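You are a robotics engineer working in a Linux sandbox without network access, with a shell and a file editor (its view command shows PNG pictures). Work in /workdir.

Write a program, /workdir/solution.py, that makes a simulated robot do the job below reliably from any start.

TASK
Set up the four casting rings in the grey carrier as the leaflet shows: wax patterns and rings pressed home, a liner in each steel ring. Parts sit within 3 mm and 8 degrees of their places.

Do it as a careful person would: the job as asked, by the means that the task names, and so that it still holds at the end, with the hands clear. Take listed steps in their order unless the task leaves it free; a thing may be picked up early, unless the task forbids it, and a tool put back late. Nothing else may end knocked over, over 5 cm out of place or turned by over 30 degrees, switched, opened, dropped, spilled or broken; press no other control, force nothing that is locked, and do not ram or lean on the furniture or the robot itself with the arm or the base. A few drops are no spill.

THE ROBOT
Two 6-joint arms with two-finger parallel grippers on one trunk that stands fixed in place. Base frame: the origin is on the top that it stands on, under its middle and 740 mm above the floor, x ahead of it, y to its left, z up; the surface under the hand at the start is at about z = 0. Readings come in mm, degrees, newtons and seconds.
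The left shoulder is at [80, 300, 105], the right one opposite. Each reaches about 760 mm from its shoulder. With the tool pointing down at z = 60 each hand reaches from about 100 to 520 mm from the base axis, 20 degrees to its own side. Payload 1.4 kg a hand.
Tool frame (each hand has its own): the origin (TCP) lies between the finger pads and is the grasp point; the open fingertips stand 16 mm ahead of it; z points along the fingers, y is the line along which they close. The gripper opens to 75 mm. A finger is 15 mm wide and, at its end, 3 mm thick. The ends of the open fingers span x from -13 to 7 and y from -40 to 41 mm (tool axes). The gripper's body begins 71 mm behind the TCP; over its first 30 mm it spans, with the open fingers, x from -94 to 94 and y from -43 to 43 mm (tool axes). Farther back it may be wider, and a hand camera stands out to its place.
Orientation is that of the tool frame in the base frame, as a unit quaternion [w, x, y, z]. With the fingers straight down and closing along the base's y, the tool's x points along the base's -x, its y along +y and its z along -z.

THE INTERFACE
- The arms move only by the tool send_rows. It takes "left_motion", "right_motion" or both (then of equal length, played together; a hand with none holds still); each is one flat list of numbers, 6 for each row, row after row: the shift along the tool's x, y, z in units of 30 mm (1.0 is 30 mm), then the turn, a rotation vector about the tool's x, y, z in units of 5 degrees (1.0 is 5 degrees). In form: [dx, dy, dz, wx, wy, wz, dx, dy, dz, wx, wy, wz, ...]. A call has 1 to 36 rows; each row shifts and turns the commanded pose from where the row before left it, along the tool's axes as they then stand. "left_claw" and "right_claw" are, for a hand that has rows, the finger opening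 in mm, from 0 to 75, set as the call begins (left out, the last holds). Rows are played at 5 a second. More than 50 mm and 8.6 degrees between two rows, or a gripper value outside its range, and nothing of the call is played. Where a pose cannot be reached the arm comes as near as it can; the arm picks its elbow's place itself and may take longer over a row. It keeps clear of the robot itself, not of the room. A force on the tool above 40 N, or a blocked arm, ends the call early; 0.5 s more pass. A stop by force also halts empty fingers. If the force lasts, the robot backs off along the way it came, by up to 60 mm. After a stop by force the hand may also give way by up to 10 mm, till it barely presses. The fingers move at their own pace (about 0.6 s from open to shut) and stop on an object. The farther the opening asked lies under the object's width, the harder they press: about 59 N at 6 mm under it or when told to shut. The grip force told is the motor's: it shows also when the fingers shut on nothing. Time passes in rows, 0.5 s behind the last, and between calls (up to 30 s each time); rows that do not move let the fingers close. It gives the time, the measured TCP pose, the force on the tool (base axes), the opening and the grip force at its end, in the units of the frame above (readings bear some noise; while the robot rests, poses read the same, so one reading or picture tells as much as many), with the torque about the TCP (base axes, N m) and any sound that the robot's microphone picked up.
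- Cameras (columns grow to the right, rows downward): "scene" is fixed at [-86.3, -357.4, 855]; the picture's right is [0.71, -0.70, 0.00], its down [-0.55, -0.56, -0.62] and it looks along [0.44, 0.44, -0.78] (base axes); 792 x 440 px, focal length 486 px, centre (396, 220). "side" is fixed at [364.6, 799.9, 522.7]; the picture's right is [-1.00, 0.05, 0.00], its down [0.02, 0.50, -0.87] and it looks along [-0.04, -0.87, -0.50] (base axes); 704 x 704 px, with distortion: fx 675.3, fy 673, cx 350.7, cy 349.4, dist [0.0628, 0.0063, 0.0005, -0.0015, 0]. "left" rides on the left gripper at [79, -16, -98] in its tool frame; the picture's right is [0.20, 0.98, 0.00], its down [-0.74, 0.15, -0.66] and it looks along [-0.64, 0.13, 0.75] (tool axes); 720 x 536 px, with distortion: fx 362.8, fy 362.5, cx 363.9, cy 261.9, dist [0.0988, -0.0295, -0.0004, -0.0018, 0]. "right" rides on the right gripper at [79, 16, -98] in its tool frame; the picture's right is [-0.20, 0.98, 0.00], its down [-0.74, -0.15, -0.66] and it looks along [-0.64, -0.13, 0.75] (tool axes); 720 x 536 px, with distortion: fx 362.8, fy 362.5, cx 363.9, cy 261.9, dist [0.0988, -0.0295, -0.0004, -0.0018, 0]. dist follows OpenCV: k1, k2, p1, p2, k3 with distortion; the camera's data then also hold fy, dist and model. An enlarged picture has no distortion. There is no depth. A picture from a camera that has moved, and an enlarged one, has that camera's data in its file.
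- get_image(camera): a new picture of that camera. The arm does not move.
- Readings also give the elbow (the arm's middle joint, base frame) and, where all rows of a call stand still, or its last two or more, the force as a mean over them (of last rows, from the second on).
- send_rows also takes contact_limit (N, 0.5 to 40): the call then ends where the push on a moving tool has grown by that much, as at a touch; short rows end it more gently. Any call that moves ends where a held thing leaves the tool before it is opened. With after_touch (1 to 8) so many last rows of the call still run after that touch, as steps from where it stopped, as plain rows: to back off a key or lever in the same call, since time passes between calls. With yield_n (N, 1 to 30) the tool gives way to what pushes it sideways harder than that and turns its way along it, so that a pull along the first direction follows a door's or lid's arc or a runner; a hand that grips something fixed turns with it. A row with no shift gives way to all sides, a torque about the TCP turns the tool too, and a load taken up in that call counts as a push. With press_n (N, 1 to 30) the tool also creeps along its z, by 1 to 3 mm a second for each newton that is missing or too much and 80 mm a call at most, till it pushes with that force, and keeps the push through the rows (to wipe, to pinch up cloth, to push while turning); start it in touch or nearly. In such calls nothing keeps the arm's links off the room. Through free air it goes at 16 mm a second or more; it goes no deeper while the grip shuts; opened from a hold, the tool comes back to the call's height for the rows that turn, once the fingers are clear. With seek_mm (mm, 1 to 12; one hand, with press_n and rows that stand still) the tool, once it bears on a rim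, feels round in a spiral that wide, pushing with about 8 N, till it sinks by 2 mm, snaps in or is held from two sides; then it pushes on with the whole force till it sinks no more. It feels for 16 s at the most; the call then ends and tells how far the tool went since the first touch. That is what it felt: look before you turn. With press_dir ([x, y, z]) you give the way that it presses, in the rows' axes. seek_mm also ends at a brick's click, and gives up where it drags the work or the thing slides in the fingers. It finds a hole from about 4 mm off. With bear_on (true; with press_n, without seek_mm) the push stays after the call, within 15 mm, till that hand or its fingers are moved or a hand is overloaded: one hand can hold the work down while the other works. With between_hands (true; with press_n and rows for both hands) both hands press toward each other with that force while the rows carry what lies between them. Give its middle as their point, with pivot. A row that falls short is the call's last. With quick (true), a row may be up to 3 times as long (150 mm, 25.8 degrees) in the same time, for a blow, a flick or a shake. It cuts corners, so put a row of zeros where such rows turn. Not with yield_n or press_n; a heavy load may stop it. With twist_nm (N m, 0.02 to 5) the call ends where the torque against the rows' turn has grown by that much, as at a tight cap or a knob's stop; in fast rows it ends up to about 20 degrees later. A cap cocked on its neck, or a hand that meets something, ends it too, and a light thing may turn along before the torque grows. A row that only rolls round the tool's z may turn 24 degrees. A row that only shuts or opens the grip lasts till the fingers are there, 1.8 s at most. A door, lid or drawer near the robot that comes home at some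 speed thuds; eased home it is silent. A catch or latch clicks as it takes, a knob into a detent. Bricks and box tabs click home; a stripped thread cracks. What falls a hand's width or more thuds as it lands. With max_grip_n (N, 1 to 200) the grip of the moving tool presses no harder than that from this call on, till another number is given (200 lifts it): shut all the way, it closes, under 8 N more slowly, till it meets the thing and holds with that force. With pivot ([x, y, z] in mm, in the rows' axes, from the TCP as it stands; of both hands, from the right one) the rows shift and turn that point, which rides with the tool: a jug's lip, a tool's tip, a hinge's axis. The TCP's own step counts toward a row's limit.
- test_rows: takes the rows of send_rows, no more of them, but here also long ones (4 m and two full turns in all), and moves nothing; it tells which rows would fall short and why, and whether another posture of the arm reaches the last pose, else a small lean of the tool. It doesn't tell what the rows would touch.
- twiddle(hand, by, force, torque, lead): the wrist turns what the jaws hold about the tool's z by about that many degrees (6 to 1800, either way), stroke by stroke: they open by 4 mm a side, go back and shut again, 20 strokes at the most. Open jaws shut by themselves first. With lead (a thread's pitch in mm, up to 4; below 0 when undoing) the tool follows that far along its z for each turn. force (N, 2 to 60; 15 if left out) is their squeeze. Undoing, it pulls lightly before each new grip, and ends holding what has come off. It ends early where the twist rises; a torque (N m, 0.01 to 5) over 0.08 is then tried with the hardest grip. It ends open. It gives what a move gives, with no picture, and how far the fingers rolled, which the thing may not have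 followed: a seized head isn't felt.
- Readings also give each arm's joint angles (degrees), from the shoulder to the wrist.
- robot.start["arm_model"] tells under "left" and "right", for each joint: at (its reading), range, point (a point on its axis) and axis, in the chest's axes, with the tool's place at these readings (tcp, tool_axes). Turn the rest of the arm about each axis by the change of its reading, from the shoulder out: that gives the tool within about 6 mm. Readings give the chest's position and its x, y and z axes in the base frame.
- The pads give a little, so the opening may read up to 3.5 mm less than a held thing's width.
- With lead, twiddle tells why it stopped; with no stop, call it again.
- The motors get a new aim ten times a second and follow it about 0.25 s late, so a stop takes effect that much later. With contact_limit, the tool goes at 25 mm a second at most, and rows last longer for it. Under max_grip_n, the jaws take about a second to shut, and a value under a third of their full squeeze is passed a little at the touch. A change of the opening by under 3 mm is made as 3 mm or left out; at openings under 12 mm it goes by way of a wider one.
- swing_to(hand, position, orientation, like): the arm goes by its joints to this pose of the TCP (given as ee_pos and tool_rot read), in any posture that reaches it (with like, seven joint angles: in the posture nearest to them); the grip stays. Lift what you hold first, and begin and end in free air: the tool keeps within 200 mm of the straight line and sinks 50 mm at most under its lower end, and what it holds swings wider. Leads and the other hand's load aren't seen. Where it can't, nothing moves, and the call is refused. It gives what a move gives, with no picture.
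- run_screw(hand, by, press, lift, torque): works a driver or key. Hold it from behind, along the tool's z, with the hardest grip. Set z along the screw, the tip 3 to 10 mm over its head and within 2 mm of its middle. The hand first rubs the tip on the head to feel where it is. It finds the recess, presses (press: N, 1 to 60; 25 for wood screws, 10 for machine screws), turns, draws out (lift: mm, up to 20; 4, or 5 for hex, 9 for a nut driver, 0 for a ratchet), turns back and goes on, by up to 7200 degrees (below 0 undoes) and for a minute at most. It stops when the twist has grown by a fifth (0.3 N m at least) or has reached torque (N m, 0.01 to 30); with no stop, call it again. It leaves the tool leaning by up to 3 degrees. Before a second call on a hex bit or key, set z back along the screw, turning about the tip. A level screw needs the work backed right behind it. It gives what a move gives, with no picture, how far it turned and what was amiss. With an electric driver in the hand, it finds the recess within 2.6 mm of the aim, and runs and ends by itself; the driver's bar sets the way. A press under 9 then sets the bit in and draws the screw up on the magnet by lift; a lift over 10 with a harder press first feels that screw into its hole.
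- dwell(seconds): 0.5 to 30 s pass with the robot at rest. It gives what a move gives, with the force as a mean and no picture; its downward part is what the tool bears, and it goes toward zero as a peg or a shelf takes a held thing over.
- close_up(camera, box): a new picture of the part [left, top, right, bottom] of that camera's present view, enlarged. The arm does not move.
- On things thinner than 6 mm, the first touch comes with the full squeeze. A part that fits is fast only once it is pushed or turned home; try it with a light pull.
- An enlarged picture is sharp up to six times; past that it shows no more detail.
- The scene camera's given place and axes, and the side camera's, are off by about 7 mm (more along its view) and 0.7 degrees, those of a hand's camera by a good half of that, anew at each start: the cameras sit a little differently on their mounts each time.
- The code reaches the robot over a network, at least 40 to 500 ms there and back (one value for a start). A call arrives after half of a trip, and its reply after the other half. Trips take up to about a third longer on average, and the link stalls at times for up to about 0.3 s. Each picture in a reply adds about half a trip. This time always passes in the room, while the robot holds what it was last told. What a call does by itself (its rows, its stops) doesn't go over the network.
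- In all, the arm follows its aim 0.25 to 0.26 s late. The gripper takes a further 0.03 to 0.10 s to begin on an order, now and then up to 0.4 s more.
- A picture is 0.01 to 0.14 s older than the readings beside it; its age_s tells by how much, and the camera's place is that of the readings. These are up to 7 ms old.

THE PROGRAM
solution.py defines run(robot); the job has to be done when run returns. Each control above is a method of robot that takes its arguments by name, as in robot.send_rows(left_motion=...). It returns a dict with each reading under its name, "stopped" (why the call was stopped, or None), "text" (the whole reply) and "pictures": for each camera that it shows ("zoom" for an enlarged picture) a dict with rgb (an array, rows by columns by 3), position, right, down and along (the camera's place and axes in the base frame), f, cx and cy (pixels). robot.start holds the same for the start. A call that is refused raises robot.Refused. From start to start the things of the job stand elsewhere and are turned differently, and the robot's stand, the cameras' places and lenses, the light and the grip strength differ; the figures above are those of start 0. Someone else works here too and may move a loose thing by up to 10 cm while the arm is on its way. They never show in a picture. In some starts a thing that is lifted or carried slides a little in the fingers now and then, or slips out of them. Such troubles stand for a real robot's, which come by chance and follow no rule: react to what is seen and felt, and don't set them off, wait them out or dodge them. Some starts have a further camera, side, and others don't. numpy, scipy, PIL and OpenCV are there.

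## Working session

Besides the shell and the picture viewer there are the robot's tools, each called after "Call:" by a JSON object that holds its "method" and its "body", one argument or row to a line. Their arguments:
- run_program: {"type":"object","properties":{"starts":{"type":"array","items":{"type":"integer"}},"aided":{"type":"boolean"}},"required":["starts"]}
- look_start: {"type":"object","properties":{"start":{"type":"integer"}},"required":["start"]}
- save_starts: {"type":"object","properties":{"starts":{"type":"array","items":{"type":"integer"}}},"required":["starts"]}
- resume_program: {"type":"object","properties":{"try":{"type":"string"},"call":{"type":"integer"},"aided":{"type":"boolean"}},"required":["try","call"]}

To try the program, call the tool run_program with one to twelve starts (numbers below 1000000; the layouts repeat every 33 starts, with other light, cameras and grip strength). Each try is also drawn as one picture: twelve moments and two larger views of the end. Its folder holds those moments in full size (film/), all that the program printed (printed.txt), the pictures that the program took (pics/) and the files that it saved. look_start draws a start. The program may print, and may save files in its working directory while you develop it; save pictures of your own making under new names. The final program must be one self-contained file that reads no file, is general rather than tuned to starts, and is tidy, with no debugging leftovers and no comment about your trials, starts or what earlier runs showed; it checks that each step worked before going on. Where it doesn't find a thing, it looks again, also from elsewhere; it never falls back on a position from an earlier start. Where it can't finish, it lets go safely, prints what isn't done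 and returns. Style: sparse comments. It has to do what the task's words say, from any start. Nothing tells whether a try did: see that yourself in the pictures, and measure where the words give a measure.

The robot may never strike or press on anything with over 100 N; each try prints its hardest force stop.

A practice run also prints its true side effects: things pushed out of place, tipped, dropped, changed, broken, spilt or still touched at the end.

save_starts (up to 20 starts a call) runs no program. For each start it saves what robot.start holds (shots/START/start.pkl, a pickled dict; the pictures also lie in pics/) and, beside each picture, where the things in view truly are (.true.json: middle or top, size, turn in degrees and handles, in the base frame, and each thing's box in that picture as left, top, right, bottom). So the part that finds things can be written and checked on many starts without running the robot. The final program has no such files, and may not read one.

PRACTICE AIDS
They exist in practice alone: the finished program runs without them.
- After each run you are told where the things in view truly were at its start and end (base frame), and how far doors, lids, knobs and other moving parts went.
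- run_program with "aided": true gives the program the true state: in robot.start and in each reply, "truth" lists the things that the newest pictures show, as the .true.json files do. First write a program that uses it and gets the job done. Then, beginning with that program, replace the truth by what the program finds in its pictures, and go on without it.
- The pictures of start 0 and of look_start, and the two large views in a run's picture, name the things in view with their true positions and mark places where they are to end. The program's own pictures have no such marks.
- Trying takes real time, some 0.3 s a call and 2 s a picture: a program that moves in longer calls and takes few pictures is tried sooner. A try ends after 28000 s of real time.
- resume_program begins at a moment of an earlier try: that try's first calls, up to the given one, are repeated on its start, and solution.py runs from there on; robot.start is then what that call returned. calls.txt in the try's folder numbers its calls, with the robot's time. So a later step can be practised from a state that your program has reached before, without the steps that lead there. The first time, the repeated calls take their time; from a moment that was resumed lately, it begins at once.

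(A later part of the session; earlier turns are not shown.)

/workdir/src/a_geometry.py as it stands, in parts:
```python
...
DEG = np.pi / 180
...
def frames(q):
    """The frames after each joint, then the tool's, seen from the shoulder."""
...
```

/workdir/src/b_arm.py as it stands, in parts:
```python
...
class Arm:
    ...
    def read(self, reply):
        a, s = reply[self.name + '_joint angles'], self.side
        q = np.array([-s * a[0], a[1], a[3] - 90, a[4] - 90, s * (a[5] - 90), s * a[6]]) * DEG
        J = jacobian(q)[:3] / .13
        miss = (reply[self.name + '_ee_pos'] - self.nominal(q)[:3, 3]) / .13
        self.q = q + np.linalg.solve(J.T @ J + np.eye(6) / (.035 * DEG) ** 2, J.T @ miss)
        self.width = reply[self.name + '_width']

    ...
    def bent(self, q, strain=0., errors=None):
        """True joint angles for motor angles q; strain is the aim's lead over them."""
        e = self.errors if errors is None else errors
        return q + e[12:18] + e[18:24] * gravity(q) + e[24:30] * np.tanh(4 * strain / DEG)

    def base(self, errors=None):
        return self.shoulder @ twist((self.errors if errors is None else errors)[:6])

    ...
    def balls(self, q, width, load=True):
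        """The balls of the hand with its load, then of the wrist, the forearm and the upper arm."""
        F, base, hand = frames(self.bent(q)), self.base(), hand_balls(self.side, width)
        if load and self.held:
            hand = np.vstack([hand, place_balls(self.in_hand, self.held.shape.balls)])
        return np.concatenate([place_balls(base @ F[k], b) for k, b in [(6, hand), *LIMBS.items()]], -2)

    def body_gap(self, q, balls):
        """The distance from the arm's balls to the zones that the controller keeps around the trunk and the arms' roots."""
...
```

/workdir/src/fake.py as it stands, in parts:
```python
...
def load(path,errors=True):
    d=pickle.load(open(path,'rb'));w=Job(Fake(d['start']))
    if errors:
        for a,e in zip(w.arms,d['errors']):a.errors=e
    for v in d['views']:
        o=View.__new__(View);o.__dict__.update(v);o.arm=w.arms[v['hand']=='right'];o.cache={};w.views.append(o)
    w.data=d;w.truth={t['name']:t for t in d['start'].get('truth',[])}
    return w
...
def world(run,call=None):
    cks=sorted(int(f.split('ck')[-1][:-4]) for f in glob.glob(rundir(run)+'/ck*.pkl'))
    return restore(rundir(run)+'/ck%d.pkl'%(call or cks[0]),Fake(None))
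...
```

View /workdir/runs/034_start76/film.png

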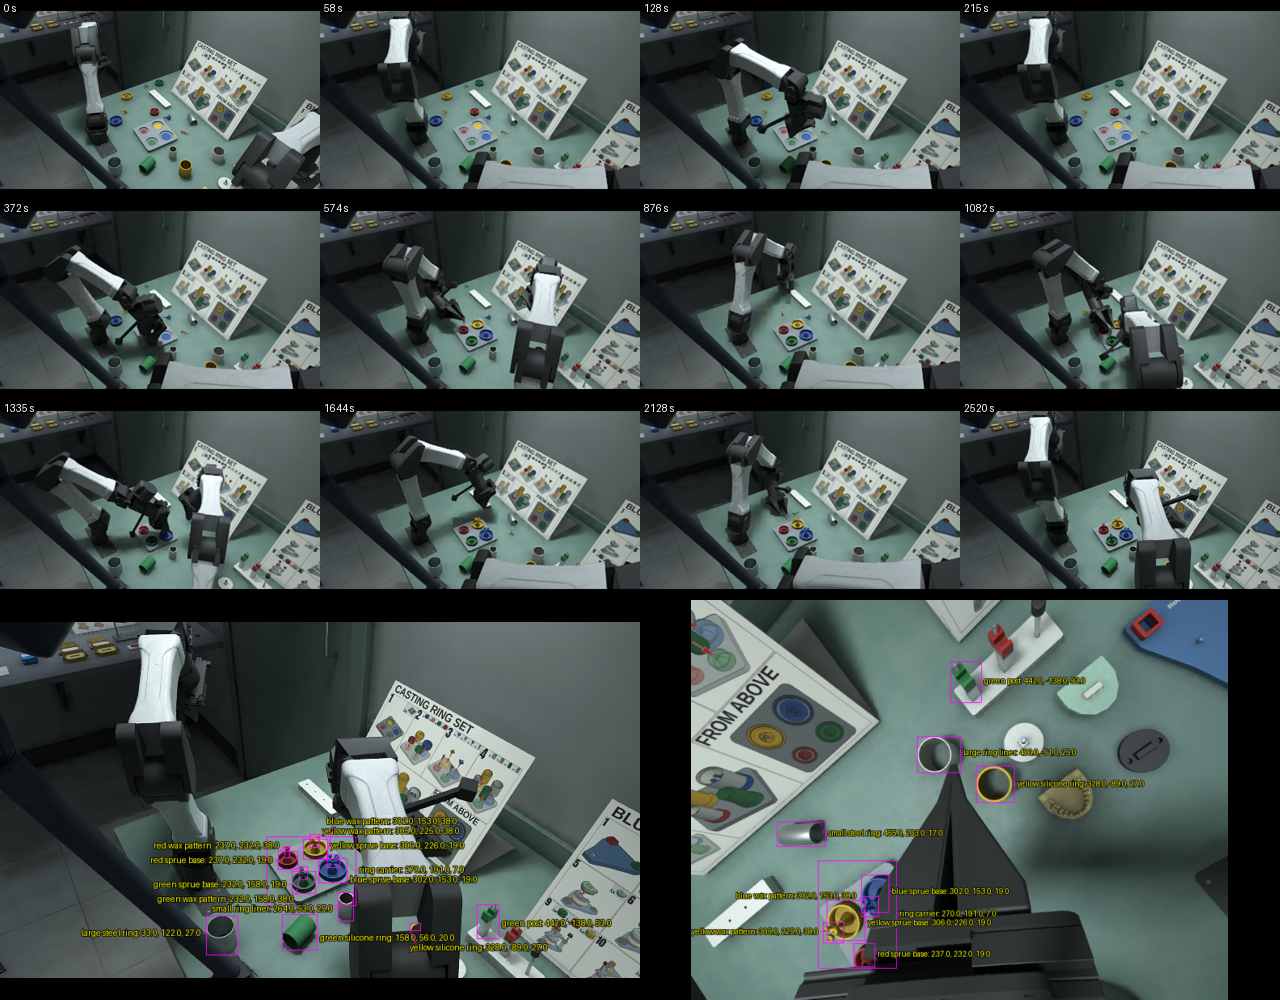

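```bash
cd /workdir; grep -h -A0 '\] short' runs/034_start76/log.txt runs/034_start68/log.txt runs/034_start73/log.txt | sed 's/.*stops so far/stops/' | cut -c1-330; grep -h 'leant\|fell short\|out of reach' runs/034*/log.txt | grep short | cut -c1-520; grep -h refused runs/034_start76/log.txt runs/034_start67/log.txt runs/034_start73/log.txt | sed 's/(1 is at the shoulder)//; s/hand would fall short//' | cut -c1-330 | head -20
```

```text
stops: 1', 'stopped in row 3 (left hand): the arm was blocked (forearm on something outside); the commanded pose is now the measured one'] [ 40.1  13.9  61.3 -30.6 -63.9  52.4] [ 42.1  23.8  62.7 -36.1 -63.1  51.3]
--
stops: 2, the hardest at 40 N', 'stopped in row 3 (left hand): the force on the tool passed its limit at 40 N (the readings are from after the stop); the commanded pose is now the measured one'] [  9.3   9.1  51.7 -32.2 -55.9  71.4] [  8.9  11.4  51.7 -32.2 -54.8  72.4]
--
stops: 3, the hardest at 40 N', 'stopped in row 4 (left hand): the arm was blocked (forearm on something outside); the commanded pose is now the measured one'] [ 42.8   6.3  69.8 -41.4 -69.4  69.3] [ 42.6  10.2  70.7 -40.9 -65.3  68.2]
--
stops: 4, the hardest at 40 N', 'stopped in row 2 (left hand): the arm was blocked; the commanded pose is now the measured one'] [-77.6  11.2  58.2 -30.1  59.9 -54. ] [-76.6  14.9  58.5 -29.5  61.6 -55.5]
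--
stops: 4, the hardest at 40 N'] [-58.  -48.1  65.5 -61.3  36.8  27.1] [-57.  -46.9  66.8 -63.6  35.1  27.9]
--
stops: 5, the hardest at 40 N', 'stopped in row 3 (left hand): the arm was blocked (forearm on something outside); the commanded pose is now the measured one'] [-86.2  -6.   72.3 -65.9  66.1 -95.1] [-86.2  -5.1  74.1 -66.   66.8 -96.1]
--
stops: 1, the hardest at 40 N', 'stopped in row 3 (left hand): the force on the tool passed its limit at 40 N (the readings are from after the stop); the commanded pose is now the measured one'] [ 49.5 -13.6  78.1 -62.2 -65.5 101.6] [ 49.  -11.8  78.9 -64.  -64.9 102.5]
--
[815] short ["right joints allow a turn about the tool's z of: [50.0, -200.0]", 'stopped in row 6 (right hand): the held thing left the tool; the commanded pose is now the measured one'] [ 18.2 -26.8  43.8 -22.6 -13.7 -61.1] [ 17.4 -27.8  42.8 -21.4 -13.6 -60.4]
--
[1150] short ["left hand out of reach, approached as far as the arm can: row 1 (row 1: the arm would meet the robot's body; short by 11.0 mm and 2.0 degrees)", "left joints allow a turn about the tool's z of: [50.0, 0.0]"] [-82.2  34.9 -13.1 -35.  -12.4  37.9] [-83.8  38.2 -16.1 -35.9 -11.4  38.4]
--
[1237] short ["right hand out of reach, approached as far as the arm can: row 1 (row 1: the arm would meet the robot's body; short by 5.0 mm and 2.0 degrees)", "right joints allow a turn about the tool's z of: [30.0, 0.0]"] [ 62.9 -20.8  52.4 -28.7  33.4  74. ] [ 61.6 -18.3  52.7 -29.5  33.5  75. ]
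--
[1261] short ["left hand out of reach, approached as far as the arm can: row 1 (row 1: the arm would meet the robot's body; short by 4.0 mm and 2.0 degrees)", "left joints allow a turn about the tool's z of: [40.0, 0.0]"] [-83.5  34.6 -12.7 -35.8 -11.7  39.9] [-83.2  36.  -11.4 -37.1  -9.3  42.1]
[1150] short ["left hand out of reach, approached as far as the arm can: row 1 (row 1: the arm would meet the robot's body; short by 11.0 mm and 2.0 degrees)", "left joints allow a turn about the tool's z of: [50.0, 0.0]"] [-82.2  34.9 -13.1 -35.  -12.4  37.9] [-83.8  38.2 -16.1 -35.9 -11.4  38.4]
[1152] SETBACK large steel ring the arm fell short
[1237] short ["right hand out of reach, approached as far as the arm can: row 1 (row 1: the arm would meet the robot's body; short by 5.0 mm and 2.0 degrees)", "right joints allow a turn about the tool's z of: [30.0, 0.0]"] [ 62.9 -20.8  52.4 -28.7  33.4  74. ] [ 61.6 -18.3  52.7 -29.5  33.5  75. ]
[1239] SETBACK large steel ring the arm fell short
[1261] short ["left hand out of reach, approached as far as the arm can: row 1 (row 1: the arm would meet the robot's body; short by 4.0 mm and 2.0 degrees)", "left joints allow a turn about the tool's z of: [40.0, 0.0]"] [-83.5  34.6 -12.7 -35.8 -11.7  39.9] [-83.2  36.  -11.4 -37.1  -9.3  42.1]
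[1263] SETBACK large steel ring the arm fell short
[477] short ["left joints allow a turn about the tool's z of: [80.0, -50.0]", 'the left forearm leant on something, up to 44 N', 'hardest press of base, trunk or arm so far: 44 N', 'stops so far: 1', 'stopped in row 3 (left hand): the arm was blocked (forearm on something outside); the commanded pose is now the measured one'] [ 40.1  13.9  61.3 -30.6 -63.9  52.4] [ 42.1  23.8  62.7 -36.1 -63.1  51.3]
[1142] short ["left joints allow a turn about the tool's z of: [90.0, -40.0]", 'the left forearm leant on something, up to 22 N', 'hardest press of base, trunk or arm so far: 44 N', 'stops so far: 3, the hardest at 40 N', 'stopped in row 4 (left hand): the arm was blocked (forearm on something outside); the commanded pose is now the measured one'] [ 42.8   6.3  69.8 -41.4 -69.4  69.3] [ 42.6  10.2  70.7 -40.9 -65.3  68.2]
[1311] short ["left joints allow a turn about the tool's z of: [60.0, -60.0]", 'the left forearm leant on something, up to 44 N', 'hardest press of base, trunk or arm so far: 44 N', 'stops so far: 4, the hardest at 40 N', 'stopped in row 2 (left hand): the arm was blocked; the commanded pose is now the measured one'] [-77.6  11.2  58.2 -30.1  59.9 -54. ] [-76.6  14.9  58.5 -29.5  61.6 -55.5]
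[1366] short ["left hand out of reach, approached as far as the arm can: row 33 (row 33: the arm would meet the robot's body; short by 3.0 mm and 0.0 degrees)", "left joints allow a turn about the tool's z of: [0.0, -90.0]", 'hardest press of base, trunk or arm so far: 44 N', 'stops so far: 4, the hardest at 40 N'] [-58.  -48.1  65.5 -61.3  36.8  27.1] [-57.  -46.9  66.8 -63.6  35.1  27.9]
[1368] SETBACK green wax pattern the arm fell short
[1429] short ["left joints allow a turn about the tool's z of: [20.0, -110.0]", 'the left forearm leant on something, up to 25 N', 'hardest press of base, trunk or arm so far: 44 N', 'stops so far: 5, the hardest at 40 N', 'stopped in row 3 (left hand): the arm was blocked (forearm on something outside); the commanded pose is now the measured one'] [-86.2  -6.   72.3 -65.9  66.1 -95.1] [-86.2  -5.1  74.1 -66.   66.8 -96.1]
[1755] refused right : row 1, 3 (row 1: joint 4 at its end ; short by 8.0 mm and 3.0 degrees; another posture of the arm reaches the last pose) [ 62.1   7.6  -7.5 -12.9 -35.2  91.6] [-53.1 -25.5  11.8 -17.2   2.4  -5.3]
[1756] refused right : row 1 (row 1: joint 4 at its end ; short by 39.0 mm and 4.0 degrees; another posture of the arm reaches the last pose) [ 62.1   7.6  -7.5 -12.9 -35.2  91.6] [-38.3 -19.6   4.1 -16.3  -2.2   5.4]
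[1757] refused right : row 2 (row 2: joint 4 at its end ; short by 15.0 mm and 6.0 degrees; another posture of the arm reaches the last pose) [ 62.1   7.6  -7.5 -12.9 -35.2  91.6] [-48.2 -29.7   4.1 -33.5  -9.6  -1.1]
[1758] refused right : row 1, 3 (row 1: joint 4 at its end ; short by 9.0 mm and 3.0 degrees; another posture of the arm reaches the last pose) [ 62.1   7.6  -7.5 -12.9 -35.2  91.6] [-40.8 -28.5   6.1 -23.7  -4.4  -9.5]
[1759] refused right : row 1, 3 (row 1: joint 4 at its end ; short by 11.0 mm and 3.0 degrees; another posture of the arm reaches the last pose) [ 62.1   7.6  -7.5 -12.9 -35.2  91.6] [-48.6 -36.4  -2.8 -23.8   2.5 -12. ]
[1760] refused right : row 2 (row 2: joint 4 at its end ; short by 12.0 mm and 7.0 degrees; another posture of the arm reaches the last pose) [ 62.1   7.6  -7.5 -12.9 -35.2  91.6] [-20.2 -12.5 -16.7 -30.8 -16.9   3.6]
[1761] refused right : row 3 (row 3: joint 4 at its end ; short by 6.0 mm and 3.0 degrees; another posture of the arm reaches the last pose) [ 62.1   7.6  -7.5 -12.9 -35.2  91.6] [-42.7 -32.   -6.5 -35.    0.7   7.4]
[1762] refused right : row 1 (row 1: joint 4 at its end ; short by 8.0 mm and 4.0 degrees; another posture of the arm reaches the last pose) [ 62.1   7.6  -7.5 -12.9 -35.2  91.6] [-48.5 -23.1   7.9 -19.6   1.5   2.3]
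[1763] refused right : row 1 (row 1: joint 4 at its end ; short by 10.0 mm and 2.0 degrees; another posture of the arm reaches the last pose) [ 62.1   7.6  -7.5 -12.9 -35.2  91.6] [-13.8 -35.4   0.6 -38.5  -9.6   9.2]
[1764] refused right : row 1, 18, 19 (row 1: joint 4 at its end ; short by 7.0 mm and 4.0 degrees; another posture of the arm reaches the last pose) [ 62.1   7.6  -7.5 -12.9 -35.2  91.6] [-43.4 -26.   -8.1 -54.   -9.4   0.7]
[1340] refused left : row 24 (row 24: joint 4 at its end ; short by 6.0 mm and 2.0 degrees; another posture of the arm reaches the last pose) [ 55.3 -24.3   3.7 -10.6  -0.9  -0.7] [-68.3 -50.9  22.7 -10.4   1.6 -41.7]
[1341] refused left : row 23 (row 23: joint 4 at its end ; short by 7.0 mm and 5.0 degrees; another posture of the arm reaches the last pose) [ 55.3 -24.3   3.7 -10.6  -0.9  -0.7] [-76.4 -68.8   9.1  -3.9  -4.9 -38.1]
[1342] refused left : row 10, 11, 15, 16, 17, 18, 19, 20, 21, 22, 23, 24, 25, 26 (row 10: the arm can't take that pose from this posture; short by 4.0 mm and 1.0 degrees; another posture of the  [ 55.3 -24.3   3.7 -10.6  -0.9  -0.7] [-89.3 -56.5  34.3  -9.6   2.4 -50.4]
[1374] refused left : row 17 (row 17: joint 4 at its end ; short by 11.0 mm and 2.0 degrees; another posture of the arm reaches the last pose) [ 55.3 -24.3   3.7 -10.6  -0.9  -0.7] [ 12.2  -1.1 -26.2  -3.7   0.9   2.9]
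[1116] refused right : row 4 (row 4: the arm would meet the robot's body; short by 11.0 mm and 0.0 degrees; no clear posture reaches the last pose from here; it does with the tool turned by [-12 [ 54.2 -20.4  43.8 -10.2  40.9  87.4] [ 55.8 -20.7  54.6 -27.7  40.1  85.2]
[1128] refused right : row 4 (row 4: the arm would meet the robot's body; short by 8.0 mm and 0.0 degrees; no clear posture reaches the last pose from here; it does with the tool turned by [-9.0 [ 58.1 -20.8  42.9 -11.6  37.7  80.1] [ 59.5 -21.3  53.8 -28.8  36.8  79.5]
```

```bash
cd /workdir; grep -E 'plan|fitting|=====|SETBACK|witness' runs/034_start76/log.txt | cut -c1-150 | sed 's/Grip.*//' | sed -n '13,80p'
```

```text
[342] ===== red wax pattern t=777 cpu=159 rss=536
[348] plan red wax pattern worth 20.0 left tilt 30 roll 0 False 
[359] fitting 15.0 tilt 57
[365] witness [   1.1 -145.8   91. ] 0.65
[479] SETBACK red wax pattern stopped in row 3 (left hand): the arm was blocked (forearm on something outside); the commanded pose is now the measured
[495] ===== red wax pattern t=1015 cpu=185 rss=536
[501] plan red wax pattern worth 14.4 left tilt 0 roll 0 True 
[530] plan red wax pattern worth 20.0 left tilt 30 roll 0 False 
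[542] fitting 15.0 tilt 57
[550] witness [ 109.  -145.6  107. ] 0.52
[552] SETBACK red wax pattern the hand does not see its place
[570] ===== green wax pattern t=1139 cpu=197 rss=536
[576] plan green wax pattern worth 20.0 left tilt 30 roll 0 False 
[587] fitting 14.91 tilt 56
[595] witness [ 137.3 -104.   111.7] 0.61
[597] SETBACK green wax pattern the hand does not see its place
[613] ===== green wax pattern t=1216 cpu=204 rss=536
[619] plan green wax pattern worth 10.0 left tilt 30 roll 0 False 
[630] fitting 6.08 tilt 56
[636] witness [-103.7 -105.9   97.7] 0.66
[744] SETBACK green wax pattern stopped in row 3 (left hand): the force on the tool passed its limit at 40 N (the readings are from after the stop); t
[763] ===== yellow wax pattern t=1490 cpu=254 rss=536
[769] plan yellow wax pattern worth 20.0 left tilt 15 roll 0 False 
[783] fitting 15.0 tilt 61
[789] witness [ -77.8 -121.    86.8] 0.34
[831] ===== blue wax pattern t=1642 cpu=292 rss=536
[837] plan blue wax pattern worth 15.0 left tilt 0 roll 0 True 
[862] plan blue wax pattern worth 20.0 left tilt 15 roll 0 False 
[876] fitting 15.0 tilt 57
[882] witness [  82.2 -186.2  129.4] 0.11
[929] ===== red wax pattern t=1820 cpu=319 rss=536
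[935] plan red wax pattern worth 15.0 left tilt 0 roll 0 True 
[959] plan red wax pattern worth 20.0 left tilt 30 roll 0 False 
[972] fitting 14.64 tilt 57
[978] witness [   7.3 -155.    96.5] 0.64
[1144] SETBACK red wax pattern stopped in row 4 (left hand): the arm was blocked (forearm on something outside); the commanded pose is now the measure
[1160] ===== red wax pattern t=2122 cpu=379 rss=536
[1166] plan red wax pattern worth 15.0 left tilt 0 roll 0 True 
[1194] plan red wax pattern worth 20.0 left tilt 30 roll 0 False 
[1208] fitting 15.0 tilt 56
[1216] witness [ 101.8 -164.2  127.6] 0.5
[1313] SETBACK red wax pattern stopped in row 2 (left hand): the arm was blocked; the commanded pose is now the measured one
[1339] ===== green wax pattern t=2350 cpu=415 rss=536
[1347] plan green wax pattern worth 19.7 left tilt 30 roll 0 False 
[1362] fitting 15.0 tilt 57
[1368] SETBACK green wax pattern the arm fell short
[1390] ===== green wax pattern t=2396 cpu=421 rss=536
[1398] plan green wax pattern worth 15.0 left tilt 30 roll 0 False 
[1411] fitting 8.7 tilt 57
[1421] witness [  54.2 -154.6  100.1] 0.59
[1431] SETBACK green wax pattern stopped in row 3 (left hand): the arm was blocked (forearm on something outside); the commanded pose is now the measu
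[1453] ===== red wax pattern t=2463 cpu=430 rss=536
[1461] plan red wax pattern worth 15.0 left tilt 0 roll 0 True 
[1496] plan red wax pattern worth 20.0 left tilt 30 roll 0 False 
[1512] fitting 15.0 tilt 56
[1520] witness [ 116.2 -172.5   69.8] 0.29
[1561] ===== green wax pattern t=2585 cpu=445 rss=536
[1569] plan green wax pattern worth 15.0 left tilt 34 roll 0 False 
[1582] fitting 10.0 tilt 51
[1592] witness [121.  -98.1  92.9] 0.6
[1647] ===== small steel ring t=2708 cpu=465 rss=536
[1655] plan small steel ring worth 14.7 right tilt 38 roll 0 True 
[1674] SETBACK small steel ring the grip missed it
[1685] ===== small steel ring t=2748 cpu=472 rss=536
[1757] SETBACK small steel ring the arm cannot go there
[1764] ===== green silicone ring t=2856 cpu=507 rss=536
[1764] SETBACK green silicone ring no free way
[1764] ===== green silicone ring t=2888 cpu=537 rss=536
```

```bash
cd /workdir; awk '/^\[1(6[4-9]|7[0-5])[0-9]\]/' runs/034_start76/log.txt | cut -c1-250 | head -32; ls runs/034_start76/ck*; cat > t15.py <<'EOF'
exec(open('/workdir/src/fake.py').read())
w=world('034_start76',1764)
for a in w.arms: print(a.q/DEG,a.aim/DEG,a.errors[12:18]/DEG, a.errors[:6])
print(w.robot.start['arm_model']['left'])
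a=w.arms[0]
for q in ([40.1,13.9,61.3,-30.6,-63.9,52.4],[9.3,9.1,51.7,-32.2,-55.9,71.4],[42.8,6.3,69.8,-41.4,-69.4,69.3],[-77.6,11.2,58.2,-30.1,59.9,-54.],[-86.2,-6.,72.3,-65.9,66.1,-95.1]):
    q=np.array(q)*DEG;b=a.balls(q,10);F=[a.base()@f for f in frames(a.bent(q))]
    print('tool',F[6][:3,3],'wrist pitch pt',F[3][:3,3],'yaw pt',F[4][:3,3],'elbow',F[2][:3,3])
    print('  limb low',(b[-14:-8,2]-b[-14:-8,3]),' hand low',(b[52:-14,2]-b[52:-14,3]).min(),'body gap',a.body_gap(q,b))
EOF
python3 t15.py
```

```text
[1640]    force [ 0.2 -1.4  8. ] [-0.4  0.5  1.6]
[1642] !! send_rows None ['heard: snap']
[1642]    force [ 0.5 -0.3 15.1] [-0.2  0.6  0.4]
[1647] ===== small steel ring t=2708 cpu=465 rss=536
[1655] #467 inspect share 0.80 [472.2 149.   15.4] 89.36
[1655] plan small steel ring worth 14.7 right tilt 38 roll 0 True Grip(height=36, girth=np.float64(34.0), opening=np.float64(52.0)) 0
[1662] #468 pregrasp share 0.67
[1672] grasp miss False [ 20.5   8.2 -10.2  -5.7   0.4  -1. ] -4.58
[1674] width 0.0 34.0
[1674] SETBACK small steel ring the grip missed it
[1685] ===== small steel ring t=2748 cpu=472 rss=536
[1693] #469 inspect share 0.17 [474.8 151.2  13.5] 83.67
[1693] #470 around share 0.23 0.04 [469.6 180.7  18.9] 89.53 1.64
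[1693] #471 around share 0.21 0.04 [527.2 132.8  14.9] 88.33 -2.93
[1693] #472 around share 0.40 0.1 [490.5 147.2  11.4] 66.21 -15.05
[1693] #473 around share 0.41 0.1 [496.4 155.   -0.5] 65.1 -27.32
[1693] #474 around share 0.46 0.1 [494.9 129.2  -1.5] 65.63 -28.11
[1755] refused right hand would fall short: row 1, 3 (row 1: joint 4 at its end (1 is at the shoulder); short by 8.0 mm and 3.0 degrees; another posture of the arm reaches the last pose) [ 62.1   7.6  -7.5 -12.9 -35.2  91.6] [-53.1 -25.5  11.8 -17.2 
[1756] refused right hand would fall short: row 1 (row 1: joint 4 at its end (1 is at the shoulder); short by 39.0 mm and 4.0 degrees; another posture of the arm reaches the last pose) [ 62.1   7.6  -7.5 -12.9 -35.2  91.6] [-38.3 -19.6   4.1 -16.3  -
[1757] refused right hand would fall short: row 2 (row 2: joint 4 at its end (1 is at the shoulder); short by 15.0 mm and 6.0 degrees; another posture of the arm reaches the last pose) [ 62.1   7.6  -7.5 -12.9 -35.2  91.6] [-48.2 -29.7   4.1 -33.5  -
[1757] SETBACK small steel ring the arm cannot go there
[1758] refused right hand would fall short: row 1, 3 (row 1: joint 4 at its end (1 is at the shoulder); short by 9.0 mm and 3.0 degrees; another posture of the arm reaches the last pose) [ 62.1   7.6  -7.5 -12.9 -35.2  91.6] [-40.8 -28.5   6.1 -23.7 
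[1759] refused right hand would fall short: row 1, 3 (row 1: joint 4 at its end (1 is at the shoulder); short by 11.0 mm and 3.0 degrees; another posture of the arm reaches the last pose) [ 62.1   7.6  -7.5 -12.9 -35.2  91.6] [-48.6 -36.4  -2.8 -23.8
runs/034_start76/ck1160.pkl
runs/034_start76/ck1339.pkl
runs/034_start76/ck137.pkl
runs/034_start76/ck1390.pkl
runs/034_start76/ck1453.pkl
runs/034_start76/ck1561.pkl
runs/034_start76/ck1647.pkl
runs/034_start76/ck1685.pkl
runs/034_start76/ck1764.pkl
runs/034_start76/ck177.pkl
runs/034_start76/ck234.pkl
runs/034_start76/ck266.pkl
runs/034_start76/ck342.pkl
runs/034_start76/ck495.pkl
runs/034_start76/ck570.pkl
runs/034_start76/ck613.pkl
runs/034_start76/ck763.pkl
runs/034_start76/ck831.pkl
runs/034_start76/ck929.pkl
[ 55.19 -24.2    4.1  -11.9   -0.     0.2 ] [ 55.59 -24.36   3.81 -10.94  -0.99   0.67] [-2.61 -0.39 -0.77 -4.88 -1.68 -2.52] [-5.32  1.64  0.77  0.01 -0.   -0.  ]
[ 64.01   6.82 -10.82  -3.23 -36.3   85.11] [ 62.05   7.62  -7.47 -12.88 -35.16  91.58] [-2.37  0.46  0.29  4.77 -1.41 -0.41] [ 5.32 -1.64 -2.38  0.   -0.02 -0.  ]
{'at': [-62.43, 21.56, 0.0, 82.27, 75.89, 90.01, -61.33], 'range': [[-148.0, 173.0], [-88.0, 118.0], [0.0, 0.0], [2.0, 175.0], [-88.0, 88.0], [2.0, 178.0], [-118.0, 118.0]], 'point': [[60.0, 300.0, -40.9], [69.3, 317.7, 0.0], [69.3, 317.7, 0.0], [114.2, 403.7, 245.6], [231.0, 627.3, 245.2], [249.4, 662.6, 171.4], [231.2, 627.8, 135.9]], 'axis': [[0.0, 0.0, -1.0], [-0.8864, 0.4629, 0.0], [0.0, 0.0, 0.0], [-0.8864, 0.4629, 0.0], [-0.8864, 0.4629, 0.0], [0.4629, 0.8864, 0.0048], [-0.002, -0.0044, 1.0]], 'slides': [False, False, False, False, False, False, False], 'tcp': [187.4, 627.5, 4.8], 'tool_axes': [[-0.9998, -0.019, -0.0021], [-0.019, 0.9998, 0.0043], [0.002, 0.0044, -1.0]]}
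tool [245.86 240.08  71.44] wrist pitch pt [218.94 426.69 143.78] yaw pt [182.46 399.31  85.5 ] elbow [120.16 349.59 362.69]
  limb low [ 16.69   5.13  65.37 101.78 141.56 185.34]  hand low 3.223601959993232 body gap 34.417699667253444
tool [243.37 160.42  70.24] wrist pitch pt [288.68 327.86 184.84] yaw pt [260.47 325.18 116.48] elbow [115.15 306.46 366.64]
  limb low [ 59.34  52.92 110.65 142.84 175.2  211.56]  hand low 20.083765200038172 body gap 74.56420158701337
tool [248.64 242.43  75.3 ] wrist pitch pt [183.77 409.82 147.83] yaw pt [156.74 387.61  82.62] elbow [ 91.17 330.26 368.56]
  limb low [ 20.99  12.59  71.73 105.83 145.98 190.12]  hand low 1.0042492993786212 body gap 17.970681363628444
tool [233.65 206.55  61.78] wrist pitch pt [ 90.86  88.27 157.21] yaw pt [ 84.11 128.64  95.56] elbow [ 66.36 230.13 364.34]
  limb low [ 29.91  19.74  79.7  115.21 152.64 194.07]  hand low 3.906331715056787 body gap 13.096740691195862
tool [226.27 141.48  62.89] wrist pitch pt [ 57.36 153.31 169.29] yaw pt [ 57.51 147.04  95.55] elbow [ 54.4  308.32 368.25]
  limb low [ 61.79  65.66 109.36 127.29 163.08 202.87]  hand low 5.186727799373095 body gap 0.24553663431304074
```

```bash
cd /workdir; cat > t15.py <<'EOF'
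import pickle,glob,sys,numpy as np
np.set_printoptions(precision=1,suppress=True,linewidth=170,floatmode='fixed')
for r in sys.argv[1:]:
    print(r)
    for f in sorted(glob.glob('runs/%s/ck*.pkl'%r),key=lambda f:int(f.split('ck')[-1][:-4])):
        d=pickle.load(open(f,'rb'))
        print(d['calls'],*[np.degrees(a['aim']-a['q']) for a in d['arms']])
EOF
python3 t15.py 034_start76 034_start67 034_start73
```

```text
034_start76
137 [ 1.1  0.1 -1.5  1.5 -0.0 -1.5] [-1.1 -1.1  1.2  1.4 -0.3 -0.1]
177 [ 0.7  0.4  1.3 -1.2  0.8  0.7] [-1.0 -0.7  0.2  1.0 -0.1  0.2]
234 [ 0.7  0.4 -0.8  1.0 -0.9 -0.8] [-1.0 -0.5  0.0  0.8  0.1  0.4]
266 [-0.3  0.7  1.4 -1.1  0.8 -0.9] [-0.7 -0.5  0.1  0.7  0.1  0.3]
342 [ 0.6 -1.5  1.4 -1.3 -1.1 -0.7] [-0.8 -0.4  0.1  0.5  0.2  0.4]
495 [ 0.8 -1.1 -0.9  1.0  0.9  0.6] [ 0.8  0.9  2.3 -0.6 -0.1 -1.4]
570 [ 0.9 -1.0 -0.7  1.0 -1.4 -1.1] [ 1.0  0.6  2.3 -0.9 -0.2 -1.6]
613 [ 1.7 -0.2  0.8  1.2 -1.6 -1.6] [ 0.8  0.6  3.1 -1.3 -0.2 -1.4]
763 [ 0.2  0.1  0.7  0.8 -0.9 -0.5] [-0.1 -1.5  4.3 -2.1  2.0 -1.5]
831 [ 0.5 -1.5 -1.6  1.3  0.0 -0.1] [ 1.2 -1.0  4.1 -0.9  1.4 -1.0]
929 [ 0.3 -1.8 -0.9  0.8 -0.1 -0.2] [ 0.1 -1.4  4.1 -0.8  0.1 -1.5]
1160 [ 1.1 -0.8 -1.2  1.2  0.7  0.3] [ 3.5 -0.7  5.1 -1.5 -1.6 -3.8]
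1339 [ 0.3  0.5 -0.9  0.8 -1.0 -0.6] [ 7.9 -0.8  7.2 -5.2 -3.0 -6.4]
1390 [-0.0 -0.9  0.5  1.1 -0.5  1.1] [ 7.8 -0.4  7.0 -5.5 -2.6 -6.4]
1453 [ 0.8 -0.9 -1.3  1.5 -1.1 -1.2] [11.0 -1.5 13.3 -9.6 -3.3 -8.5]
1561 [ 0.5 -0.7 -1.7  0.9 -0.1 -0.2] [10.3 -1.3 12.0 -8.7 -2.8 -8.2]
1647 [ 0.0 -1.2 -1.2  0.8 -0.0 -0.1] [10.8 -0.9 11.8 -8.9 -2.9 -8.6]
1685 [-0.8 -0.6  0.8  0.4 -0.2  0.4] [11.0 -1.0 12.2 -9.2 -3.1 -8.6]
1764 [ 0.4 -0.2 -0.3  1.0 -1.0  0.5] [-2.0  0.8  3.3 -9.7  1.1  6.5]
034_start67
139 [ 0.4 -0.4 -0.1 -0.9  0.4  0.0] [-0.7 -0.4 -0.6  0.7 -0.8 -0.6]
183 [ 0.2  1.1  0.7 -0.9  0.8  0.9] [-0.4 -0.3  0.4  0.3 -0.5 -0.3]
251 [ 0.3 -0.6 -0.3  1.0 -0.9 -0.9] [ 0.2 -1.5  1.5 -1.8 -1.0  0.9]
328 [ 0.2 -0.2  0.1 -1.0 -0.7 -0.8] [-0.2 -0.2  0.3  0.1 -0.4 -0.3]
354 [-0.8 -1.6  0.6 -0.5  1.1  1.0] [-0.2 -0.2  0.4 -0.0 -0.3 -0.2]
390 [ 0.2 -0.6  0.1 -0.2 -0.9 -0.8] [-0.0  1.3 -0.8 -1.3 -0.8 -0.4]
461 [-0.1 -1.2 -1.5  1.6  0.1  0.0] [-0.5 -0.3 -0.6  0.9 -0.8  1.0]
531 [ 0.4 -0.2 -1.4  1.5  0.6  0.4] [-0.8 -1.0  1.1  1.1 -0.8 -0.4]
676 [ 0.1 -0.8  0.8  1.5  1.0  0.7] [-2.4 -2.8  2.0 -2.1  2.6  1.3]
774 [ 0.3 -0.7 -1.6  1.2  0.0  0.0] [-2.7 -2.4  1.9 -0.2  1.0  0.5]
839 [-0.3 -0.6 -0.5  1.2  1.0  1.0] [-0.1  1.0 -0.3  0.1 -0.1 -0.3]
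944 [-0.3 -0.3 -2.2  1.8 -0.0 -0.1] [-3.0 -1.5  1.9 -0.3  1.1  2.2]
1052 [ 0.2 -0.4 -1.6  1.2 -0.7  0.0] [-3.1 -3.1  2.4 -0.2  2.8  2.0]
1167 [-0.3 -1.0  0.1  1.1  0.6  1.1] [-0.0  0.7  0.1 -0.0 -0.1 -0.1]
1248 [-0.2 -0.2 -1.8  1.3 -0.7 -0.1] [-2.8 -2.5  1.6  0.1  1.1  0.4]
1316 [-0.8 -0.5  0.3  0.9 -0.7  0.3] [-0.3  0.4  0.1 -0.0 -0.1 -0.2]
1389 [-0.5  0.0 -0.9  1.5 -0.7  1.4] [-3.5 -2.2  3.1 -2.5  1.8  1.0]
1440 [-0.7 -0.4  1.3  1.2 -0.7  1.6] [-3.5 -2.0  2.8 -2.2  2.0  1.2]
1566 [-0.4 -0.5  1.2 -1.5  0.5  0.9] [-0.4  0.4  2.5 -0.7  0.4  0.2]
1643 [-0.3 -1.3  1.3 -1.5 -0.9  0.3] [-3.7 -3.0  2.4 -0.6  1.7  1.2]
034_start73
137 [-0.4 -0.3  0.4  0.7  0.6  1.2] [-0.6 -0.7  1.2  1.1 -1.1  0.7]
213 [-0.3 -1.8  0.6 -0.7 -0.9 -0.7] [-0.1 -0.3  0.4  0.4 -0.7  0.3]
253 [ 0.5 -0.4  0.4  0.7 -0.8  0.5] [ 0.4  1.2 -1.6 -1.0 -1.0 -0.7]
293 [-0.4  1.3 -1.6 -0.6  0.7 -0.9] [-0.6 -0.2  0.6  0.8  0.2  0.8]
328 [ 0.0  0.2 -0.6  1.1 -0.5 -0.4] [ 0.4  0.9 -0.1 -2.1 -1.0  0.7]
438 [ 0.2 -0.4 -1.4  1.2  0.1  0.0] [-0.4 -0.5 -0.2  1.0 -0.1  0.4]
537 [ 0.1 -0.8 -1.2  1.6  0.9  0.8] [-0.4 -1.8 -0.9  1.3  0.9 -0.1]
599 [ 0.1  1.7 -2.1  1.7 -0.5  0.0] [-1.0 -0.9 -0.2  1.4 -0.3  1.2]
692 [-0.1  2.2 -2.8  2.1 -0.0 -0.5] [-1.2 -0.4  0.6  1.0 -0.1  0.4]
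796 [ 0.2  1.3 -2.7  2.3 -0.7  0.1] [-0.5 -0.7  0.2  0.8 -0.6 -0.2]
819 [ 0.1 -1.1  0.1  0.9 -0.3 -0.3] [-0.4  0.4 -0.7  1.1  0.9  0.7]
897 [-0.2 -1.5  0.4  1.9  0.8  0.8] [ 0.1  1.1 -2.0  1.9  0.1  0.0]
1006 [-0.9  1.4 -1.5  1.1 -0.8  0.2] [ 0.3 -0.2  0.4  0.9 -0.1 -0.9]
1039 [ 0.3 -2.0  1.7  1.6 -0.9 -1.1] [ 0.3 -0.4 -0.6  1.3 -1.0 -0.9]
1118 [ 0.0 -1.7  0.6 -0.5 -0.9  0.6] [ 0.5 -0.5  0.6 -1.4 -0.1 -0.1]
1132 [ 0.0 -1.6  0.7 -0.4 -0.9  0.5] [ 0.5 -0.6  0.7 -1.5  0.2 -0.2]
1154 [ 0.2 -1.0  1.2  0.9  0.7 -0.6] [ 0.2 -0.2 -0.4 -0.8 -0.3  0.2]
1243 [ 0.2 -0.1 -0.1 -0.6 -0.6  0.5] [-0.5  0.6  0.7  1.2 -1.2 -0.7]
1265 [ 0.1 -0.8  0.8 -1.0 -0.6 -0.7] [-0.2 -0.3  0.5 -1.5  0.3  0.4]
1374 [-0.2 -0.3 -0.1 -0.9 -0.3 -0.6] [-0.4  1.5 -1.2  1.4  0.1 -0.1]
1486 [-0.1  1.5 -1.8  1.4  0.8  0.9] [-0.6 -0.1  0.6  1.3  1.1  0.8]
1540 [ 0.2 -0.6  0.5 -1.1  0.7  0.9] [-0.4 -0.4 -0.9  1.4  1.3  0.7]
```

```bash
cd /workdir; for r in 76 68 67 91 70 73; do echo == $r; awk '/=====/{p=/wax/} p&&/\] plan/{pl=$3" "$9" "$10" "$12" "$13} p&&/grasp miss/{gm=$0; sub(/.*miss/,"",gm)} p&&/\] width/{w=$3} p&&/fitting/{f=$3" "$5;n=1} p&&n&&/held share/{n=0; s=$0; sub(/.*share/,"",s); print $1,pl,"| gm",gm,"w",w,"| fit",f,"|",s}' runs/034_start$r/log.txt; done
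```

```text
== 76
[367] red tilt 30 0 False | gm  True [-1.2 -0.3  0.5 -0.3 -0.1  0. ] 0.2 w 8.8 | fit 15.0 57 |  0.53 [ 0.6 -0.4  0.6 -0.6 -0.6 -1.3]
[638] green tilt 30 0 False | gm  True [-1.  -1.5  0.   0.1 -0.2 -0.9] 0.53 w 19.3 | fit 6.08 56 |  0.62 [-1.8  1.   1.6 -1.1 -2.3  5.8]
[791] yellow tilt 15 0 False | gm  True [-0.9  1.8 -2.  -0.3  0.4  1.9] 1.71 w 21.1 | fit 15.0 61 |  0.58 [ 1.2  0.9 -0.8  0.7  0.3 -5. ]
[884] blue tilt 15 0 False | gm  True [ 0.9  0.3  0.4 -0.  -0.3 -0.6] -0.18 w 22.6 | fit 15.0 57 |  0.48 [ 0.6  0.  -1.  -5.2 -3.  -3.4]
[980] red tilt 30 0 False | gm  True [-0.2  1.   0.3 -0.8  0.3 -0.9] -0.14 w 8.8 | fit 14.64 57 |  0.57 [-1.3 -0.4  0.4  0.3 -0.6  0.8]
[1218] red tilt 30 0 False | gm  True [-0.5  0.5 -0.1  0.3 -0.3  2.7] 0.37 w 9.2 | fit 15.0 56 |  0.41 [ 6.8 -0.9  3.4  1.8  0.6  2.2]
[1423] green tilt 30 0 False | gm  True [ 0.1 -0.8 -0.1  0.1  0.7 -1. ] -0.05 w 19.3 | fit 8.7 57 |  0.51 [-1.5  1.1  0.4 -2.3 -7.3 -2.2]
[1522] red tilt 30 0 False | gm  True [ 0.8 -0.9 -2.2  0.3 -0.  -0.5] 2.33 w 9.0 | fit 15.0 56 |  0.63 [ 1.2  0.2  0.4 -3.1  0.4  2.6]
[1594] green tilt 34 0 False | gm  True [-1.4 -0.4  0.3  0.1 -0.4 -1.3] 0.57 w 19.3 | fit 10.0 51 |  0.57 [ 1.1  0.1 -2.2  1.2 -0.1  2.9]
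== 68
[445] red tilt 30 0 False | gm  True [ 0.6 -1.3 -1.4  0.1  0.1 -1.3] 1.53 w 9.3 | fit 15.0 56 |  0.61 [ 1.2  0.   0.9 -3.3 -0.7  5.1]
[540] green tilt 30 0 False | gm  True [ 0.5 -0.8 -0.6 -0.  -0.  -2. ] 0.24 w 19.3 | fit 15.0 56 |  0.60 [-1.   0.7  0.4  0.7  0.1  6. ]
[736] green tilt 30 0 False | gm  True [ 0.4 -0.7 -1.1  0.2 -0.3  1.7] 0.78 w 19.3 | fit 15.0 55 |  0.65 [-1.   0.7  0.1 -4.4 -1.   2.5]
[853] blue tilt 15 0 False | gm  True [-0.3 -0.4  0.1 -0.7 -0.4 -3.6] 0.03 w 22.5 | fit 15.0 56 |  0.43 [-3.1 -0.  -1.2 -0.1 -2.7  0.7]
[919] blue tilt 15 0 False | gm  True [-0.5 -0.8 -0.4  0.1 -1.1 -2.5] 0.25 w 22.6 | fit 15.0 58 |  0.47 [ 2.3  0.3 -1.5 -2.8 -3.4  0.3]
[1002] yellow tilt 15 0 False | gm  True [-0.1  0.2 -0.3 -0.6 -0.7  0.1] 0.35 w 21.1 | fit 12.69 61 |  0.57 [-0.6 -0.9  0.4  0.8 -1.2 -0.6]
== 67
[423] red tilt 42 0 False | gm  True [-0.8 -1.   0.7 -0.1 -0.2 -2. ] 0.04 w 9.1 | fit 12.42 45 |  0.60 [-0.3 -0.  -0.8 -3.3  1.6 -2.2]
[647] green tilt 42 0 False | gm  True [ 0.9  0.4 -1.2 -0.2 -0.1 -0.8] 0.27 w 18.7 | fit 15.0 45 |  0.56 [-0.5  0.9  0.7  1.4 -0.3  5.9]
[734] yellow tilt 15 0 False | gm  True [-0.5  1.4 -1.  -0.2  0.1  2.9] 0.83 w 21.1 | fit 14.64 61 |  0.60 [ 1.1  1.   0.1  0.5  0.5 -4.9]
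[800] blue tilt 15 0 False | gm  True [ 1.1  0.8 -0.6 -0.5 -0.3  2.8] 0.89 w 21.8 | fit 15.0 57 |  0.46 [ 3.4 -0.1 -7.9 -0.5  2.9 -0.7]
[896] green tilt 30 0 False | gm  True [ 0.6 -1.  -1.8  0.3  0.2 -3.9] 1.86 w 19.2 | fit 15.0 54 |  0.70 [ 0.8 -0.5  0.5 -4.3 -0.4  6. ]
== 91
[580] red tilt 30 0 False | gm  True [ 0.1  0.6  0.2 -0.1 -1.1 -0.2] -0.16 w 8.9 | fit 15.0 56 |  0.66 [ 0.5  0.4 -0.5 -0.  -0.4  1.9]
[712] green tilt 34 0 False | gm  True [ 0.8 -0.2 -1.3 -0.4  1.2  2.5] 0.57 w 18.8 | fit 14.01 53 |  0.59 [-0.6  1.   0.1 -0.5  0.5  1. ]
[783] yellow tilt 15 0 False | gm  True [ 0.8 -0.7  0.4  0.3 -0.6  0.8] -0.22 w 21.1 | fit 15.0 62 |  0.60 [-0.3  0.8  0.7  0.1 -0.1 -0.8]
[885] blue tilt 15 0 False | gm  True [ 0.5 -0.5 -0.9  0.1 -0.3 -6.6] 0.97 w 24.7 | fit 15.0 56 |  0.55 [ 0.6  0.2  0.5 -4.5 -3.7 -1.9]
[980] green tilt 30 0 False | gm  True [-0.4 -0.6 -1.3  0.7 -0.8 -1.2] 0.86 w 19.4 | fit 15.0 57 |  0.65 [ 1.  -0.6  0.9 -1.2  1.1  1.3]
== 70
[449] red tilt 34 0 False | gm  True [-0.4  0.  -0.5  0.9 -0.7  0.1] 0.73 w 9.0 | fit 15.0 52 |  0.58 [-0.4  0.1 -1.   1.6 -0.8  1.3]
[561] green tilt 34 0 False | gm  True [-1.2  0.7  0.  -0.2 -0.7 -3.8] 0.71 w 19.3 | fit 15.0 51 |  0.55 [-1.1  0.4  0.3  0.6 -0.5  3.5]
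[665] yellow tilt 15 0 False | gm  True [-0.9  1.9 -0.6 -0.4  0.4  0.3] 0.37 w 21.0 | fit 15.0 61 |  0.58 [-0.3  0.9  0.5  0.7  1.2 -0.5]
[763] blue tilt 15 0 False | gm  True [-0.8  0.1  0.8 -0.  -0.   0.1] -0.54 w 21.4 | fit 15.0 57 |  0.37 [-4.1  0.4  0.6  1.7  1.5  5.7]
== 73
[392] red tilt 30 0 False | gm  True [-1.   0.3 -2.5 -0.9 -0.3  1.6] 1.71 w 9.2 | fit 15.0 56 |  0.64 [ 0.9  0.1  0.5 -0.   1.2  0. ]
[498] green tilt 30 0 False | gm  True [ 0.6 -1.1 -1.6  0.2  0.1  1.2] 1.7 w 19.1 | fit 15.0 54 |  0.67 [ 1.5 -0.6  1.2  0.8  1.9 -2. ]
[563] yellow tilt 30 0 False | gm  True [ 0.4 -0.8 -0.   1.3  0.8  1.5] -0.22 w 21.1 | fit 15.0 47 |  0.57 [ 0.9 -0.9  0.3 -1.2  0.7  0.2]
[651] blue tilt 15 0 False | gm  True [-0.5  0.4 -0.8  0.2  0.1  1. ] 0.67 w 21.8 | fit 15.0 56 |  0.47 [ 2.  -0.2 -2.8  0.7  0.1  0. ]
```

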